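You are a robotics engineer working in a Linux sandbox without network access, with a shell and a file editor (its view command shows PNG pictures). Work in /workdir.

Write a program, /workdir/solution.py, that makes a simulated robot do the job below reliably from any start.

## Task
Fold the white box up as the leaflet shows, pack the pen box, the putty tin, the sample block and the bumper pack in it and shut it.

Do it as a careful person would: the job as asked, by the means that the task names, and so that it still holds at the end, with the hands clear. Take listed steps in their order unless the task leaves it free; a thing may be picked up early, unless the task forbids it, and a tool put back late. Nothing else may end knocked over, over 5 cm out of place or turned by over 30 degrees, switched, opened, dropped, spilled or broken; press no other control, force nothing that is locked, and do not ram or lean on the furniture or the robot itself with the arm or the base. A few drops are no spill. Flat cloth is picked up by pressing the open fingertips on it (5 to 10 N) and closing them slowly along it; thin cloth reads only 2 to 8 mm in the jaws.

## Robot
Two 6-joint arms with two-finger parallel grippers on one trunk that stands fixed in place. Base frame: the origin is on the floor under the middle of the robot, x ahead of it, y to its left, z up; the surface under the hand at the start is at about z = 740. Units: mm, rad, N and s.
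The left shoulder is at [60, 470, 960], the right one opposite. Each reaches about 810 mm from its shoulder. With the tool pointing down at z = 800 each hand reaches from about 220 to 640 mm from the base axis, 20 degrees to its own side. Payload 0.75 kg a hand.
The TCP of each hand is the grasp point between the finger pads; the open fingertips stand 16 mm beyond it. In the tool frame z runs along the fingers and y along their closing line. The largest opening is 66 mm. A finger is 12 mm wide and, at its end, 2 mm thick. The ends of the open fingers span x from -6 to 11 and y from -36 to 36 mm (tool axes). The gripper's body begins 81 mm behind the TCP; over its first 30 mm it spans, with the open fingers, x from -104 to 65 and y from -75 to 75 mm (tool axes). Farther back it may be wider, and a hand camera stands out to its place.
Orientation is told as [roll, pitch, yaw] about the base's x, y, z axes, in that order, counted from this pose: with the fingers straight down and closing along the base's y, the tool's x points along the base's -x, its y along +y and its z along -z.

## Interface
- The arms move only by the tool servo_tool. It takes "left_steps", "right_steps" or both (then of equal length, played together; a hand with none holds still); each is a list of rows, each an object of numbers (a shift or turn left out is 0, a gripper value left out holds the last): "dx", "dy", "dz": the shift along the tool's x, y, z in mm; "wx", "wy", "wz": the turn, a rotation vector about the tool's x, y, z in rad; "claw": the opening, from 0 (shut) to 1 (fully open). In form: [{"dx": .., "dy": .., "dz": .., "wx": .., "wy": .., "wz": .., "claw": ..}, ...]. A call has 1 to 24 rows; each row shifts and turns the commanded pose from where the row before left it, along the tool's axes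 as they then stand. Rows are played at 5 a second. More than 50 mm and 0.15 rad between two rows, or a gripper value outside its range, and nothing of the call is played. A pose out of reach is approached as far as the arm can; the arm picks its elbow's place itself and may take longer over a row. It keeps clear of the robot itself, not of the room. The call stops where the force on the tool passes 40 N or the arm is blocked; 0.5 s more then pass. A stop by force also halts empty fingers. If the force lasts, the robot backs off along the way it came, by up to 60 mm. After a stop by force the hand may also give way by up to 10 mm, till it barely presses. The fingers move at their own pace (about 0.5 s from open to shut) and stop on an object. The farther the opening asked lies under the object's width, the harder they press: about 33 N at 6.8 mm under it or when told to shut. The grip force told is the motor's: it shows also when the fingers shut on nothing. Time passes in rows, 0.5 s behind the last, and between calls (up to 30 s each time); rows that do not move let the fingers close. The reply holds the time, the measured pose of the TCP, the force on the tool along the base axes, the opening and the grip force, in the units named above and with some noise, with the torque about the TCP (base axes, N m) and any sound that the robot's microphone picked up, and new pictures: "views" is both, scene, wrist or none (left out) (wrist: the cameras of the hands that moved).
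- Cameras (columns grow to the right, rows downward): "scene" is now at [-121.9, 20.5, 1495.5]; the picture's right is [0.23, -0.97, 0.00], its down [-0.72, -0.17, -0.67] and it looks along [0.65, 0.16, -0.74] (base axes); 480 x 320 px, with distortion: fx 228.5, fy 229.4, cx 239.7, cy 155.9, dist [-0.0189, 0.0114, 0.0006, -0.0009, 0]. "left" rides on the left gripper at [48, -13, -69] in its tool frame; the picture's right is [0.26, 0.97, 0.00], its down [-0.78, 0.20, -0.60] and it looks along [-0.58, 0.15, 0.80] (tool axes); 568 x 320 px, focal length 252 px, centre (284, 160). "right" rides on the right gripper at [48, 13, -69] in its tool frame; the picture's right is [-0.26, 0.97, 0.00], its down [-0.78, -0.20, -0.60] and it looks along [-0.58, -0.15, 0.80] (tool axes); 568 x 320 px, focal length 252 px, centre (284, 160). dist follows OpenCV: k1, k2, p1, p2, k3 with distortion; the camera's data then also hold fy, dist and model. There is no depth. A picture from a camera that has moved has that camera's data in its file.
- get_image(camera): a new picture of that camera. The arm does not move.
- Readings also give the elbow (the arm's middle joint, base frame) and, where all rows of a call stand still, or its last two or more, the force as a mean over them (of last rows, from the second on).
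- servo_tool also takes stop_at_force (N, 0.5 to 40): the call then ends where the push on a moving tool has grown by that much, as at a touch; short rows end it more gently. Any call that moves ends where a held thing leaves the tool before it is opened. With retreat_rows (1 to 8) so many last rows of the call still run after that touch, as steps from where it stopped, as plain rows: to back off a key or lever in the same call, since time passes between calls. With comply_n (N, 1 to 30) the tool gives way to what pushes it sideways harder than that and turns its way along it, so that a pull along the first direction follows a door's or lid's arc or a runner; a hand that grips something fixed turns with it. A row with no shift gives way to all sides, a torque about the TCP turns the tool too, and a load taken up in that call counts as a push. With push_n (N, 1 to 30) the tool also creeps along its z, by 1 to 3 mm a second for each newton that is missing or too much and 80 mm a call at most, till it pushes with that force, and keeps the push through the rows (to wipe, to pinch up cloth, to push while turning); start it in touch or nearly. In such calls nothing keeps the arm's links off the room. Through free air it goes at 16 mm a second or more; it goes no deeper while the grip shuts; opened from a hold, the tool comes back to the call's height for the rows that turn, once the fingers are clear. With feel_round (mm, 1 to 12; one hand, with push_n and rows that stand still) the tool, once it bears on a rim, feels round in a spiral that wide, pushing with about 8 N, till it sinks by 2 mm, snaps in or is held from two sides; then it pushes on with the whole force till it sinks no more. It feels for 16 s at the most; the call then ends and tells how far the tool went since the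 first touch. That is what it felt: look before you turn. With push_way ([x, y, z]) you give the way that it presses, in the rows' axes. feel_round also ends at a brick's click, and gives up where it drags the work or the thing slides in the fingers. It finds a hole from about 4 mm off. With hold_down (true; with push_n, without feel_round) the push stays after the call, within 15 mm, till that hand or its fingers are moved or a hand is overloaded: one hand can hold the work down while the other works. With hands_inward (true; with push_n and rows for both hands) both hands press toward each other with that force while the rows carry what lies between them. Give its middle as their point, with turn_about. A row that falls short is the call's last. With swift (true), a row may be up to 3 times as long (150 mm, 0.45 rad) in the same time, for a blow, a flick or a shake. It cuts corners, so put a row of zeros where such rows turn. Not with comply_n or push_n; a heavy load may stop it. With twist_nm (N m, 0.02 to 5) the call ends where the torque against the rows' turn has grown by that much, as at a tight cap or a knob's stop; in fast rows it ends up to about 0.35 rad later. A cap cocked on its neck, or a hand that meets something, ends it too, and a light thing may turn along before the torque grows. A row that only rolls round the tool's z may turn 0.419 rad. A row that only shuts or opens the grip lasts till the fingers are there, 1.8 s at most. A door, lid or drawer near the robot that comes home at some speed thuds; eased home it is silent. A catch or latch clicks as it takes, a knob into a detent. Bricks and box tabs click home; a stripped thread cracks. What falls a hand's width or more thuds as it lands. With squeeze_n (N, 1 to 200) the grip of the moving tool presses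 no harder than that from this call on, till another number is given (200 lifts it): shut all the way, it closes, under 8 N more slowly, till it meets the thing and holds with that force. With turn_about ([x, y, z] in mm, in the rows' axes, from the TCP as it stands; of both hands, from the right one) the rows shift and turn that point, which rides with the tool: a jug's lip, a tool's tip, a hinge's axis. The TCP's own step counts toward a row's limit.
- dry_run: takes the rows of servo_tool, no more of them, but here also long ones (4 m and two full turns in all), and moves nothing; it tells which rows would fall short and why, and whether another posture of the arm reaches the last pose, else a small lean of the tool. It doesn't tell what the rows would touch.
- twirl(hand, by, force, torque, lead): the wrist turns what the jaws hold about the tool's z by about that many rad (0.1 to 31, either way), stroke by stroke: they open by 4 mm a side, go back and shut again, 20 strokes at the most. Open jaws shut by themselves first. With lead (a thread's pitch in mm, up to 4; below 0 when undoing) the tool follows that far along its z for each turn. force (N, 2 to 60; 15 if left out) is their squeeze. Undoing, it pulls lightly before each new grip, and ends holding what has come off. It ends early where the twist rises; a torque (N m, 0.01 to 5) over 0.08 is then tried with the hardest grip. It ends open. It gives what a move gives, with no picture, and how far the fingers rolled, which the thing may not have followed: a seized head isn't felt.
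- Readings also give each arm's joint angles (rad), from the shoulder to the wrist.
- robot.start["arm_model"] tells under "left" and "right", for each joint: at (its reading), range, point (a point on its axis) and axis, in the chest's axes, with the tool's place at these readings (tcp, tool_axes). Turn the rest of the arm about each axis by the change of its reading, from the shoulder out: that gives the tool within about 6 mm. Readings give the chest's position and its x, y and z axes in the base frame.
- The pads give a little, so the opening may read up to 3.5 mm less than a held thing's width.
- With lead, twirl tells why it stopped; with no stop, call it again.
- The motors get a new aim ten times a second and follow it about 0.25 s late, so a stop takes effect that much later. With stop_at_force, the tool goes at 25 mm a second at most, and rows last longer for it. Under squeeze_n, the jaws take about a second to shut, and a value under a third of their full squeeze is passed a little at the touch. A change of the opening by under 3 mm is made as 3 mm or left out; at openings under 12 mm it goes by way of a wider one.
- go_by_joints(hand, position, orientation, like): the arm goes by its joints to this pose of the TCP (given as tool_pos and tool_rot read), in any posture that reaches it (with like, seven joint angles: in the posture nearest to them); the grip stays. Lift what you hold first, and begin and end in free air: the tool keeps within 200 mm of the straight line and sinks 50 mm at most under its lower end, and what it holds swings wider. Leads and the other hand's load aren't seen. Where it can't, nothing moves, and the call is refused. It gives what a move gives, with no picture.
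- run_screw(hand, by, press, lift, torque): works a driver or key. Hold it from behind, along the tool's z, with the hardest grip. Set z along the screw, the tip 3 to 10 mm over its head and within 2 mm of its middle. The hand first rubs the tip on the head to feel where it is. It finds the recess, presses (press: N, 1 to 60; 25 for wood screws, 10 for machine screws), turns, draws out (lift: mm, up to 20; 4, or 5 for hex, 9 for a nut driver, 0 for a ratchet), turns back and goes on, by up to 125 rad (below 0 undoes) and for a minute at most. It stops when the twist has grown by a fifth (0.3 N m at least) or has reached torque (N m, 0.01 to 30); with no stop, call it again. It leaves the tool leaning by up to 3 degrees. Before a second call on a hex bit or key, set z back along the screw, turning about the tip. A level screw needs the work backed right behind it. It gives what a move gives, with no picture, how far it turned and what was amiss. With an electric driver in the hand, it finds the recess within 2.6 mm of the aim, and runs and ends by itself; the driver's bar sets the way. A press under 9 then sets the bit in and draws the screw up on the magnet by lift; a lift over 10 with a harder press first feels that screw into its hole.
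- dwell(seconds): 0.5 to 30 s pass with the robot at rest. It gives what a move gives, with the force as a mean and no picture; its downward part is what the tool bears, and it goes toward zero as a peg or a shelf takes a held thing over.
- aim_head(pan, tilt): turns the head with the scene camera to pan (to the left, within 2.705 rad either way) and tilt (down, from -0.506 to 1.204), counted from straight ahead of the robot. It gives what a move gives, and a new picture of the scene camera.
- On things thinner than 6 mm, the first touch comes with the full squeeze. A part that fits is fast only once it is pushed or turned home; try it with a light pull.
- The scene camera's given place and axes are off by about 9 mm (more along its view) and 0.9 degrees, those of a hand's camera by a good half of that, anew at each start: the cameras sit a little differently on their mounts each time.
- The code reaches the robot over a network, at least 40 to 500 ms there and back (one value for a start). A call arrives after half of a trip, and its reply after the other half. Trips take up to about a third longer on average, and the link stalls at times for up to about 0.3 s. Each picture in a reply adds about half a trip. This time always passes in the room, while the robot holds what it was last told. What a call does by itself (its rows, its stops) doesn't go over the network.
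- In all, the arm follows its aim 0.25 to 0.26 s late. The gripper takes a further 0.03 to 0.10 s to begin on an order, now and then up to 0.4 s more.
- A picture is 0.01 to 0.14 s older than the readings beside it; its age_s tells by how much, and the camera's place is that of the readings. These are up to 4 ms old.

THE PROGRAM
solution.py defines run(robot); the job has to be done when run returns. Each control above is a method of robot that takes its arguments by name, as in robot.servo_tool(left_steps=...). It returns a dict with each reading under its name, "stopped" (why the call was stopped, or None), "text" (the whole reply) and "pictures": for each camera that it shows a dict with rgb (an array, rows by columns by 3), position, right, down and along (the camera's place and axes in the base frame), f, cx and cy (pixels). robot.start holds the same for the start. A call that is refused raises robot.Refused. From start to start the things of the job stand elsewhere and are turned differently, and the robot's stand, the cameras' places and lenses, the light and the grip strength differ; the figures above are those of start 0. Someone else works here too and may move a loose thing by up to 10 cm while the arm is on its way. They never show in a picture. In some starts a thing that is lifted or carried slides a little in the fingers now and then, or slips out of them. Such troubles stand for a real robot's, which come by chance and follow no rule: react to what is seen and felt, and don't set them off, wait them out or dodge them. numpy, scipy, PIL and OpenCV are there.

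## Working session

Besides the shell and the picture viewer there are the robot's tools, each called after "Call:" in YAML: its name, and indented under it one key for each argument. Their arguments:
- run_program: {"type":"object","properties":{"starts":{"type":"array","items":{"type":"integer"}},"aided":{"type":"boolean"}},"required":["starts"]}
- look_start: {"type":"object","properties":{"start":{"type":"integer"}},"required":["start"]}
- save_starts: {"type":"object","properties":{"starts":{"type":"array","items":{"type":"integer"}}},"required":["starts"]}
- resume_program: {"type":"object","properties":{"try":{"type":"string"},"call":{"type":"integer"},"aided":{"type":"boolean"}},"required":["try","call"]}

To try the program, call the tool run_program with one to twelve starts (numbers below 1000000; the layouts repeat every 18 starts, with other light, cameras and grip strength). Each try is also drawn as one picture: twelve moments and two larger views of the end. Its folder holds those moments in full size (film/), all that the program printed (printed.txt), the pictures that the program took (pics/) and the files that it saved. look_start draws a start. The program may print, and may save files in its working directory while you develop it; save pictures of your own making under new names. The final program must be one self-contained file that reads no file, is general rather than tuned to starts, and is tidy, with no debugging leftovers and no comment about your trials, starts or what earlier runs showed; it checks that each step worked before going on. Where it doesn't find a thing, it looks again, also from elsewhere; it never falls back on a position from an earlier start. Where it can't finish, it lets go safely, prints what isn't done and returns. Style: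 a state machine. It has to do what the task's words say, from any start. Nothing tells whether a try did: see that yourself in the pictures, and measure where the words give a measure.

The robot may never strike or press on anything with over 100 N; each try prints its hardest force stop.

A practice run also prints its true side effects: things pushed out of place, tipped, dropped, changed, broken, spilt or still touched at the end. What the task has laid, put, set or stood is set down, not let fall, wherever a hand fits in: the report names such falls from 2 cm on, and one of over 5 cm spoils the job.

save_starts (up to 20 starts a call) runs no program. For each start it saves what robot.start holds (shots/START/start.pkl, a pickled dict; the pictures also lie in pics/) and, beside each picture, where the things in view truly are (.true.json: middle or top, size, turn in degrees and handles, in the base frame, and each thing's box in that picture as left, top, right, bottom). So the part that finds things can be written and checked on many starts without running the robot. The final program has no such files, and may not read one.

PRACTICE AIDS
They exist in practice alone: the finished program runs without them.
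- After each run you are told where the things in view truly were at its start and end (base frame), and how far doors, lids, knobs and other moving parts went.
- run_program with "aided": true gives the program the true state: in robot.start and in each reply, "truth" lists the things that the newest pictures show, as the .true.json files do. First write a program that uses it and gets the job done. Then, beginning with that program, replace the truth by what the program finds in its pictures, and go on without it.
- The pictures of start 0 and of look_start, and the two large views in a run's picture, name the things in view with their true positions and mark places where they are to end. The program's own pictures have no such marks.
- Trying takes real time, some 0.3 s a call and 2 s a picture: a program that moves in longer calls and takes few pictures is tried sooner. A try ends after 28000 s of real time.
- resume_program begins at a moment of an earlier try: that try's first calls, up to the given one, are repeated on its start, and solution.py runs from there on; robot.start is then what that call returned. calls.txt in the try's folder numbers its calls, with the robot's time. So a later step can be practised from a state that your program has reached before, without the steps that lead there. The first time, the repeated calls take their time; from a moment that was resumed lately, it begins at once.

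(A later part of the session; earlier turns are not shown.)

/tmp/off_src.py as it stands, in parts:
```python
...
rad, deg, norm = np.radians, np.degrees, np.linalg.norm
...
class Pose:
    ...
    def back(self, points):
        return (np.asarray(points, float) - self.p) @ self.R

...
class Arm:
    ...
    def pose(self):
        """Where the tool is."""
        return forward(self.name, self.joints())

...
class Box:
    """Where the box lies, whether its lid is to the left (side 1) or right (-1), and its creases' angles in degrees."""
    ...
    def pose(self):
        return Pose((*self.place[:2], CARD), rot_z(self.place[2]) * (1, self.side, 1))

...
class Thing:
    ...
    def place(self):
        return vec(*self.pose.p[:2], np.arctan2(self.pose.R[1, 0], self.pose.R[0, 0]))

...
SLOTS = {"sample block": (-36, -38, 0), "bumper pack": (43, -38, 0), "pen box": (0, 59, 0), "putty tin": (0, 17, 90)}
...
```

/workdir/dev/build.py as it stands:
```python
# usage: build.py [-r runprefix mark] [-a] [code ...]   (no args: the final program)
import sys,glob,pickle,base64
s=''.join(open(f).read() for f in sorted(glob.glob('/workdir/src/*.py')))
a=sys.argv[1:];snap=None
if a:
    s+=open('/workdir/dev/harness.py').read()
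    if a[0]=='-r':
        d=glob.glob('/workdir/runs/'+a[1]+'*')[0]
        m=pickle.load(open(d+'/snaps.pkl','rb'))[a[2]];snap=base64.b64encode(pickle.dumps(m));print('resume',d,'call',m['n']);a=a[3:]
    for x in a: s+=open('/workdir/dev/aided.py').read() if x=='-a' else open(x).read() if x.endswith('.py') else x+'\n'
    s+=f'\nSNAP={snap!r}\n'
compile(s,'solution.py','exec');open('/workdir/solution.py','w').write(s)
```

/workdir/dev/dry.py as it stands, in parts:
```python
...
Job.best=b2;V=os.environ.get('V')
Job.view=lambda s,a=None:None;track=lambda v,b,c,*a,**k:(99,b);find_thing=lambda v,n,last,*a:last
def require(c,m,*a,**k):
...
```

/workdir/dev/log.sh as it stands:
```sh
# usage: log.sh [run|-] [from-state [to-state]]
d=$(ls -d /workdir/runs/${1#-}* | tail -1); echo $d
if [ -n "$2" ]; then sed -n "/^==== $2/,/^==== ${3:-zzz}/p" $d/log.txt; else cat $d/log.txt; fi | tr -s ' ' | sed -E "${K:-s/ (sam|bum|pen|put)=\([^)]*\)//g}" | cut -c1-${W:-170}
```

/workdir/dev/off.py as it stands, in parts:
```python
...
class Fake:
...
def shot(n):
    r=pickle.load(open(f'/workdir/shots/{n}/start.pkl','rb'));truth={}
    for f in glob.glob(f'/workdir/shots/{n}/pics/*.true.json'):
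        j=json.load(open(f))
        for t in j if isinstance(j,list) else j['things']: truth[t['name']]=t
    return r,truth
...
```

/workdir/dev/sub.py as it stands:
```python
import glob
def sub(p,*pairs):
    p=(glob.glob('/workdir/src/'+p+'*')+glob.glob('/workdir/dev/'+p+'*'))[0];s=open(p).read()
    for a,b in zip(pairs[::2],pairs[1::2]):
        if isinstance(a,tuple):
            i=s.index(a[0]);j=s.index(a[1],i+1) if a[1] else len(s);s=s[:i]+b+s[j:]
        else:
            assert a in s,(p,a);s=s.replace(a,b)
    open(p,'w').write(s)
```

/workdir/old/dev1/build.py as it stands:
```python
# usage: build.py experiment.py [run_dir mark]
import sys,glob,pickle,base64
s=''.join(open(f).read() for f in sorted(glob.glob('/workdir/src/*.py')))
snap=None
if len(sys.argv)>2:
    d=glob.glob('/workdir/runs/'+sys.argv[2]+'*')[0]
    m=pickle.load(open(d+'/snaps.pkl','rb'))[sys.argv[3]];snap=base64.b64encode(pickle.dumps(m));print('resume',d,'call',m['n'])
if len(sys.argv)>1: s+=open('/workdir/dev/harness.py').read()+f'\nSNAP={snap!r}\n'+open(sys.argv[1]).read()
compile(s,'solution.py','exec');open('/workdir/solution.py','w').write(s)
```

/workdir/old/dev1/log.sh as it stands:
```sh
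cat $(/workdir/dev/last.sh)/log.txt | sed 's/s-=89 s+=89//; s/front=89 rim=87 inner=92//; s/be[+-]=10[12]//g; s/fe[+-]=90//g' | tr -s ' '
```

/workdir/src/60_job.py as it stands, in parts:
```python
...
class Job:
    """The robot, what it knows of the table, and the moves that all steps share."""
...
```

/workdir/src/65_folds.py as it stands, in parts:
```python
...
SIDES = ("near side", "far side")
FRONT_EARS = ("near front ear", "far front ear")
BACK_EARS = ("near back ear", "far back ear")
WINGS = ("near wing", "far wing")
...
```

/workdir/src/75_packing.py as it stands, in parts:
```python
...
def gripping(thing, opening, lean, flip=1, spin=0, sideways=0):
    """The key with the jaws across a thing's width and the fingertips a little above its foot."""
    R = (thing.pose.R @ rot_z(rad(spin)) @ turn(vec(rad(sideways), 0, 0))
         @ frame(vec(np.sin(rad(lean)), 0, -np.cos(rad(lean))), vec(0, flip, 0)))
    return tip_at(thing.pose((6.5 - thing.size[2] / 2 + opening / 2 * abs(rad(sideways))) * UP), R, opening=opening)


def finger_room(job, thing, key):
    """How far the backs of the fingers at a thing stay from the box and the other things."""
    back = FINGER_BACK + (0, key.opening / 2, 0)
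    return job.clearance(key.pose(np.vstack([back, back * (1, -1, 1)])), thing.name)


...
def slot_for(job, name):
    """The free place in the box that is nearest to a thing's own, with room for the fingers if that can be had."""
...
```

```bash
cd /workdir/dev; python3 - <<'E'
from sub import sub
sub('75_',"job.box.pose()((x + dx, y + dy, 0))","job.box.pose()((x + dx, (y + dy) * job.box.side, 0))")
E
cat > /tmp/sl.py <<'E'
exec(open('/workdir/dev/off.py').read())
job=Job(Fake(shot(0)[0]))
for side in (1,-1):
  for be in (94,102):
    job.box=Box((412,-15*side,0),side,{**dict.fromkeys(SIDES+FRONT_EARS,89),'front':89.4,'rim':87.4,'inner':92,**dict.fromkeys(BACK_EARS,be),'back':26,'lid':9,'flap':60,**dict.fromkeys(WINGS,90)});job.things={}
    t=time.time();o=[]
    for n in SLOTS:
        s=slot_for(job,n);o.append((n[:3],job.box.pose().back(s.pose.p)[:2]*(1,side),round(deg(s.place()[2])),[round(finger_room(job,s,gripping(s,s.size[1]+8,l)),1) for l in (20,-20)]));job.things[n]=s
    print(side,be,o,round(time.time()-t,1))
E
python3 /tmp/sl.py; for r in 102_start28 102_start29; do K=s/x/x/ bash log.sh $r pack stand_lid | grep -B3 -A3 "P0,0,-7" | cut -c1-120| head -40; done
```

```text
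1 94 [('sam', array([-36., -38.]), 0, [4.1, 4.1]), ('bum', array([ 43., -38.]), 0, [6.6, 6.6]), ('pen', array([ 0., 59.]), 0, [11.0, 6.6]), ('put', array([ 0., 17.]), 90, [16.6, 12.1])] 0.1
1 102 [('sam', array([-36., -38.]), 0, [4.1, 4.1]), ('bum', array([ 43., -38.]), 0, [6.6, 6.6]), ('pen', array([ 0., 59.]), 0, [16.0, 11.9]), ('put', array([ 0., 17.]), 90, [16.6, 12.1])] 0.1
-1 94 [('sam', array([-36., -38.]), 0, [5.4, 11.5]), ('bum', array([ 43., -38.]), 0, [13.0, 8.4]), ('pen', array([ 0., 51.]), 0, [3.6, 3.6]), ('put', array([ 0., 13.]), 90, [13.1, 8.6])] 0.8
-1 102 [('sam', array([-36., -34.]), 0, [5.6, 8.2]), ('bum', array([ 43., -38.]), 0, [6.6, 5.1]), ('pen', array([ 0., 51.]), 0, [3.6, 3.6]), ('put', array([32., 13.]), 90, [9.7, 8.6])] 0.8
 594 R17 -37,-41,85 e-3,-3,-3 F-4,-3,0 o44 g9 sam=(369,-51,830,y-3,t1)
 595 R9 -35,-38,19 e-1,0,-1 F0,1,1 o44 g8 sam=(372,-49,764,y-3,t0)
 596 R3 -34,-38,9 e-1,0,0 F-5,-5,-1 o44 g8 sam=(373,-49,754,y-2,t0)
 597 R1 -33,-38,8 e0,0,-2 P0,0,-7 F3,6,8 o44 g9 sam=(374,-48,752,y-3,t0)
 598 R4 -34,-40,5 e-1,-2,-4 P0,0,-7 F-2,0,6 o54 g0 back=26 B=(411,-14,y-3,t0) sam=(374,-52,752,y-3,t0)
 599 R8 -33,-38,84 e0,0,0 F0,0,-1 o54 g0 B=(410,-14,y-3,t0)
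 600 R8 11,-66,123 e0,-1,0 F3,4,-1 o66 g0 
 see sam [0.6 0.5]
--
 642 R3 40,-37,88 e-2,1,0 F0,1,1 o39 g10 bum=(448,-55,829,y177,t0)
 643 R9 41,-37,21 e-1,1,0 F1,1,1 o39 g9 bum=(448,-54,761,y177,t0)
 644 R3 42,-37,13 e-1,2,3 F-2,-1,6 o39 g9 back=25 bum=(448,-54,753,y177,t0)
 645 R1 42,-37,12 e-1,2,3 P0,0,-7 F-3,-1,11 o39 g10 B=(411,-14,y-3,t0) bum=(449,-54,753,y177,t0)
 646 R4 41,-38,11 e-2,1,2 P0,0,-7 F2,3,1 o48 g0 bum=(447,-56,753,y177,t0)
 647 R8 43,-39,85 e0,0,1 F0,-1,-2 o48 g0 
 648 R9 8,-57,130 e0,0,1 F3,1,-2 o66 g0 
 see bum [0.7 0. ]
--
 660 L1 -1,60,85 e-1,0,-3 F0,0,1 o19 g9 pen=(410,47,832,y177,t0)
 661 L9 0,61,20 e0,1,0 F1,-1,0 o19 g9 pen=(412,47,767,y177,t0)
 662 L3 1,60,10 e1,1,1 F-2,3,1 o19 g10 pen=(412,46,757,y177,t0)
 663 L1 0,61,6 e0,2,-3 P0,0,-7 F3,-2,10 o19 g10 B=(410,-14,y-3,t0) pen=(411,48,753,y177,t0)
 664 L4 -3,64,0 e-2,5,-9 P0,0,-7 F2,-1,4 o28 g1 
 665 L8 -1,60,83 e-1,1,-1 F0,0,-3 o28 g0 
 666 L4 -58,56,120 e0,1,0 F4,-4,-2 o66 g0 
 see pen [-1. -1.]
--
 682 L7 -3,16,86 e-3,0,-2 F0,-2,1 o49 g9 put=(407,3,835,y-6,t0)
 683 L9 -1,16,20 e-1,0,0 F0,-2,1 o49 g9 put=(410,3,769,y-5,t0)
 684 L3 -1,17,7 e-2,1,-3 F-4,3,2 o49 g8 put=(409,3,756,y-6,t1)
 685 L1 -1,18,4 e-1,1,-5 P0,0,-7 F1,-1,6 o49 g9 put=(409,4,753,y-6,t0)
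 686 L4 -2,19,2 e-2,3,-8 P0,0,-7 F2,-1,6 o58 g0 
 687 L8 1,17,84 e0,1,0 F-1,1,-2 o58 g0 
 688 L4 -12,76,121 e0,1,2 F5,-5,-1 o66 g0 
 see put [-0.1 -0.5]
 463 R16 -34,-40,87 e0,-2,-1 F-1,-1,0 o44 g9 sam=(381,-54,836,y-177,t0)
 464 R9 -35,-40,19 e-1,-2,-1 F-1,-1,1 o44 g9 sam=(381,-54,767,y-178,t0)
 465 R3 -32,-37,10 e1,-1,0 F-4,-4,0 o44 g9 sam=(383,-52,758,y-178,t1)
 466 R1 -34,-39,4 e0,-2,-5 P0,0,-7 F2,1,8 o44 g9 sam=(382,-53,752,y-178,t0)
 467 R4 -34,-39,4 e-1,-2,-6 P0,0,-7 F4,4,2 o53 g0 B=(412,-14,y1,t0) sam=(382,-56,752,y-178,t0)
 468 R8 -33,-37,85 e0,-1,1 F0,0,-2 o53 g0 B=(412,-15,y1,t0) sam=(382,-55,752,y-178,t0)
 469 R8 -25,-7,130 e0,1,-1 F0,-1,0 o66 g0 
 see sam [-0.8 1.3]
--
 480 R5 40,4,87 e-2,-2,-2 F-2,-2,2 o41 g8 bum=(447,-7,826,y-177,t14)
 481 R9 42,6,21 e0,0,1 F-2,-3,2 o41 g9 bum=(449,-5,760,y-178,t14)
 482 R3 44,8,12 e2,3,3 F-1,0,2 o39 g9 back=26 B=(413,-14,y1,t0) sam=(383,-55,752,y-178,t0) bum=(451,-3,754,y-178,t4)
 483 R1 43,6,9 e1,0,-1 P0,0,-7 F4,5,10 o39 g8 bum=(450,-5,753,y-178,t0)
 484 R4 43,6,9 e1,1,0 P0,0,-7 F0,0,0 o48 g0 bum=(450,-5,753,y-177,t0)
 485 R8 41,6,85 e0,0,1 F0,0,-2 o48 g0 
 486 R10 -9,28,122 e0,0,0 F1,1,-2 o66 g0 
 see bum [-1.3 1.9]
--
 499 L1 -1,61,89 e-1,1,1 F1,-1,1 o19 g10 pen=(410,50,834,y2,t0)
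 500 L9 0,61,20 e0,1,-1 F0,0,1 o19 g9 pen=(412,50,765,y3,t0)
 501 L3 1,60,10 e1,1,1 F-3,4,0 o19 g10 pen=(413,49,755,y2,t0)
 502 L1 1,61,8 e1,2,-2 P0,0,-7 F1,-3,11 o19 g9 pen=(413,49,753,y2,t0)
 503 L4 -2,64,1 e-1,5,-8 P0,0,-7 F1,0,4 o28 g0 
 504 L8 1,59,85 e1,0,1 F0,0,-2 o28 g0 
 505 L4 -58,60,121 e0,0,1 F3,-4,-2 o66 g0 
 see pen [-0.1 0.4]
--
 516 L3 -25,16,88 e-1,0,-1 F0,-1,0 o49 g8 put=(384,5,833,y24,t1)
 517 L9 -23,17,21 e1,1,1 F0,-1,2 o49 g8 put=(386,6,766,y25,t1)
 518 L3 -26,16,9 e-1,1,0 F-3,4,2 o49 g8 put=(384,4,754,y25,t1)
 519 L1 -26,15,8 e-1,0,-1 P0,0,-7 F2,-2,7 o49 g8 put=(384,4,753,y25,t0)
 520 L4 -30,18,1 e-5,4,-8 P0,0,-7 F1,-1,8 o58 g0 
 521 L8 -27,14,85 e-2,-1,1 F0,0,-3 o58 g0 B=(413,-15,y1,t0) bum=(450,-6,753,y-177,t0)
 522 L5 -28,76,122 e1,0,2 F1,-3,-2 o66 g0 
 see put [ 0.6 -0.1]
```

```bash
cd /workdir/dev; python3 - <<'E'
from sub import sub
sub('75_','(-36, -38, 0), "bumper pack": (43, -38, 0)','(-38, -38, 0), "bumper pack": (45, -38, 0)')
E
cd ..; export OMP_NUM_THREADS=1; (python3 dev/dry.py 13 412 -15 | tail -4) & python3 dev/dry.py 17 412 -15 | tail -4; wait; python3 dev/build.py "DEV.tries=4"
```

```text
shift [-42.  27.   0.]
shift [ 0. 65.  0.]
Traceback (most recent call last):
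  File "/workdir/dev/dry.py", line 57, in <module>
    state=state(job)
  File "/tmp/dry_src.py", line 1640, in raise_near_side
    job.look(arm=arm, at=(-80, along, 0))
    ~~~~~~~~^^^^^^^^^^^^^^^^^^^^^^^^^^^^^
  File "/tmp/dry_src.py", line 1235, in look
    score, box = max(fits, key=lambda fit: fit[0] + cover(views[0], fit[1]) / 20)
                 ~~~^^^^^^^^^^^^^^^^^^^^^^^^^^^^^^^^^^^^^^^^^^^^^^^^^^^^^^^^^^^^^
  File "/tmp/dry_src.py", line 1235, in <lambda>
    score, box = max(fits, key=lambda fit: fit[0] + cover(views[0], fit[1]) / 20)
                                                    ~~~~~^^^^^^^^^^^^^^^^^^
  File "/tmp/dry_src.py", line 915, in cover
    shape = np.zeros(view.open.shape, np.uint8)
                     ^^^^^^^^^
AttributeError: 'NoneType' object has no attribute 'open'
Traceback (most recent call last):
  File "/workdir/dev/dry.py", line 57, in <module>
    state=state(job)
  File "/tmp/dry_src.py", line 1640, in raise_near_side
    job.look(arm=arm, at=(-80, along, 0))
    ~~~~~~~~^^^^^^^^^^^^^^^^^^^^^^^^^^^^^
  File "/tmp/dry_src.py", line 1235, in look
    score, box = max(fits, key=lambda fit: fit[0] + cover(views[0], fit[1]) / 20)
                 ~~~^^^^^^^^^^^^^^^^^^^^^^^^^^^^^^^^^^^^^^^^^^^^^^^^^^^^^^^^^^^^^
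  File "/tmp/dry_src.py", line 1235, in <lambda>
    score, box = max(fits, key=lambda fit: fit[0] + cover(views[0], fit[1]) / 20)
                                                    ~~~~~^^^^^^^^^^^^^^^^^^
  File "/tmp/dry_src.py", line 915, in cover
    shape = np.zeros(view.open.shape, np.uint8)
                     ^^^^^^^^^
AttributeError: 'NoneType' object has no attribute 'open'
```

```bash
cd /workdir; sed -i 's/^Job.view=lambda s,a=None:None;/cover=lambda *a:0;Job.view=lambda s,a=None:None;/' dev/dry.py; export OMP_NUM_THREADS=1; (python3 dev/dry.py 13 412 -15 2>&1| tail -3) & python3 dev/dry.py 17 412 -15 2>&1| tail -3; wait; python3 dev/build.py "DEV.tries=4"
```

```text
   l press_over.stroke (35, -1) 0.7
   r shut_lid.tucking (1,) 0.65
done [1044.4000000000005, 443] 6.967811107635498
   l press_over.stroke (35, -1) 0.7
   r shut_lid.tucking (1,) 0.65
done [1040.4000000000003, 444] 7.58376407623291
```

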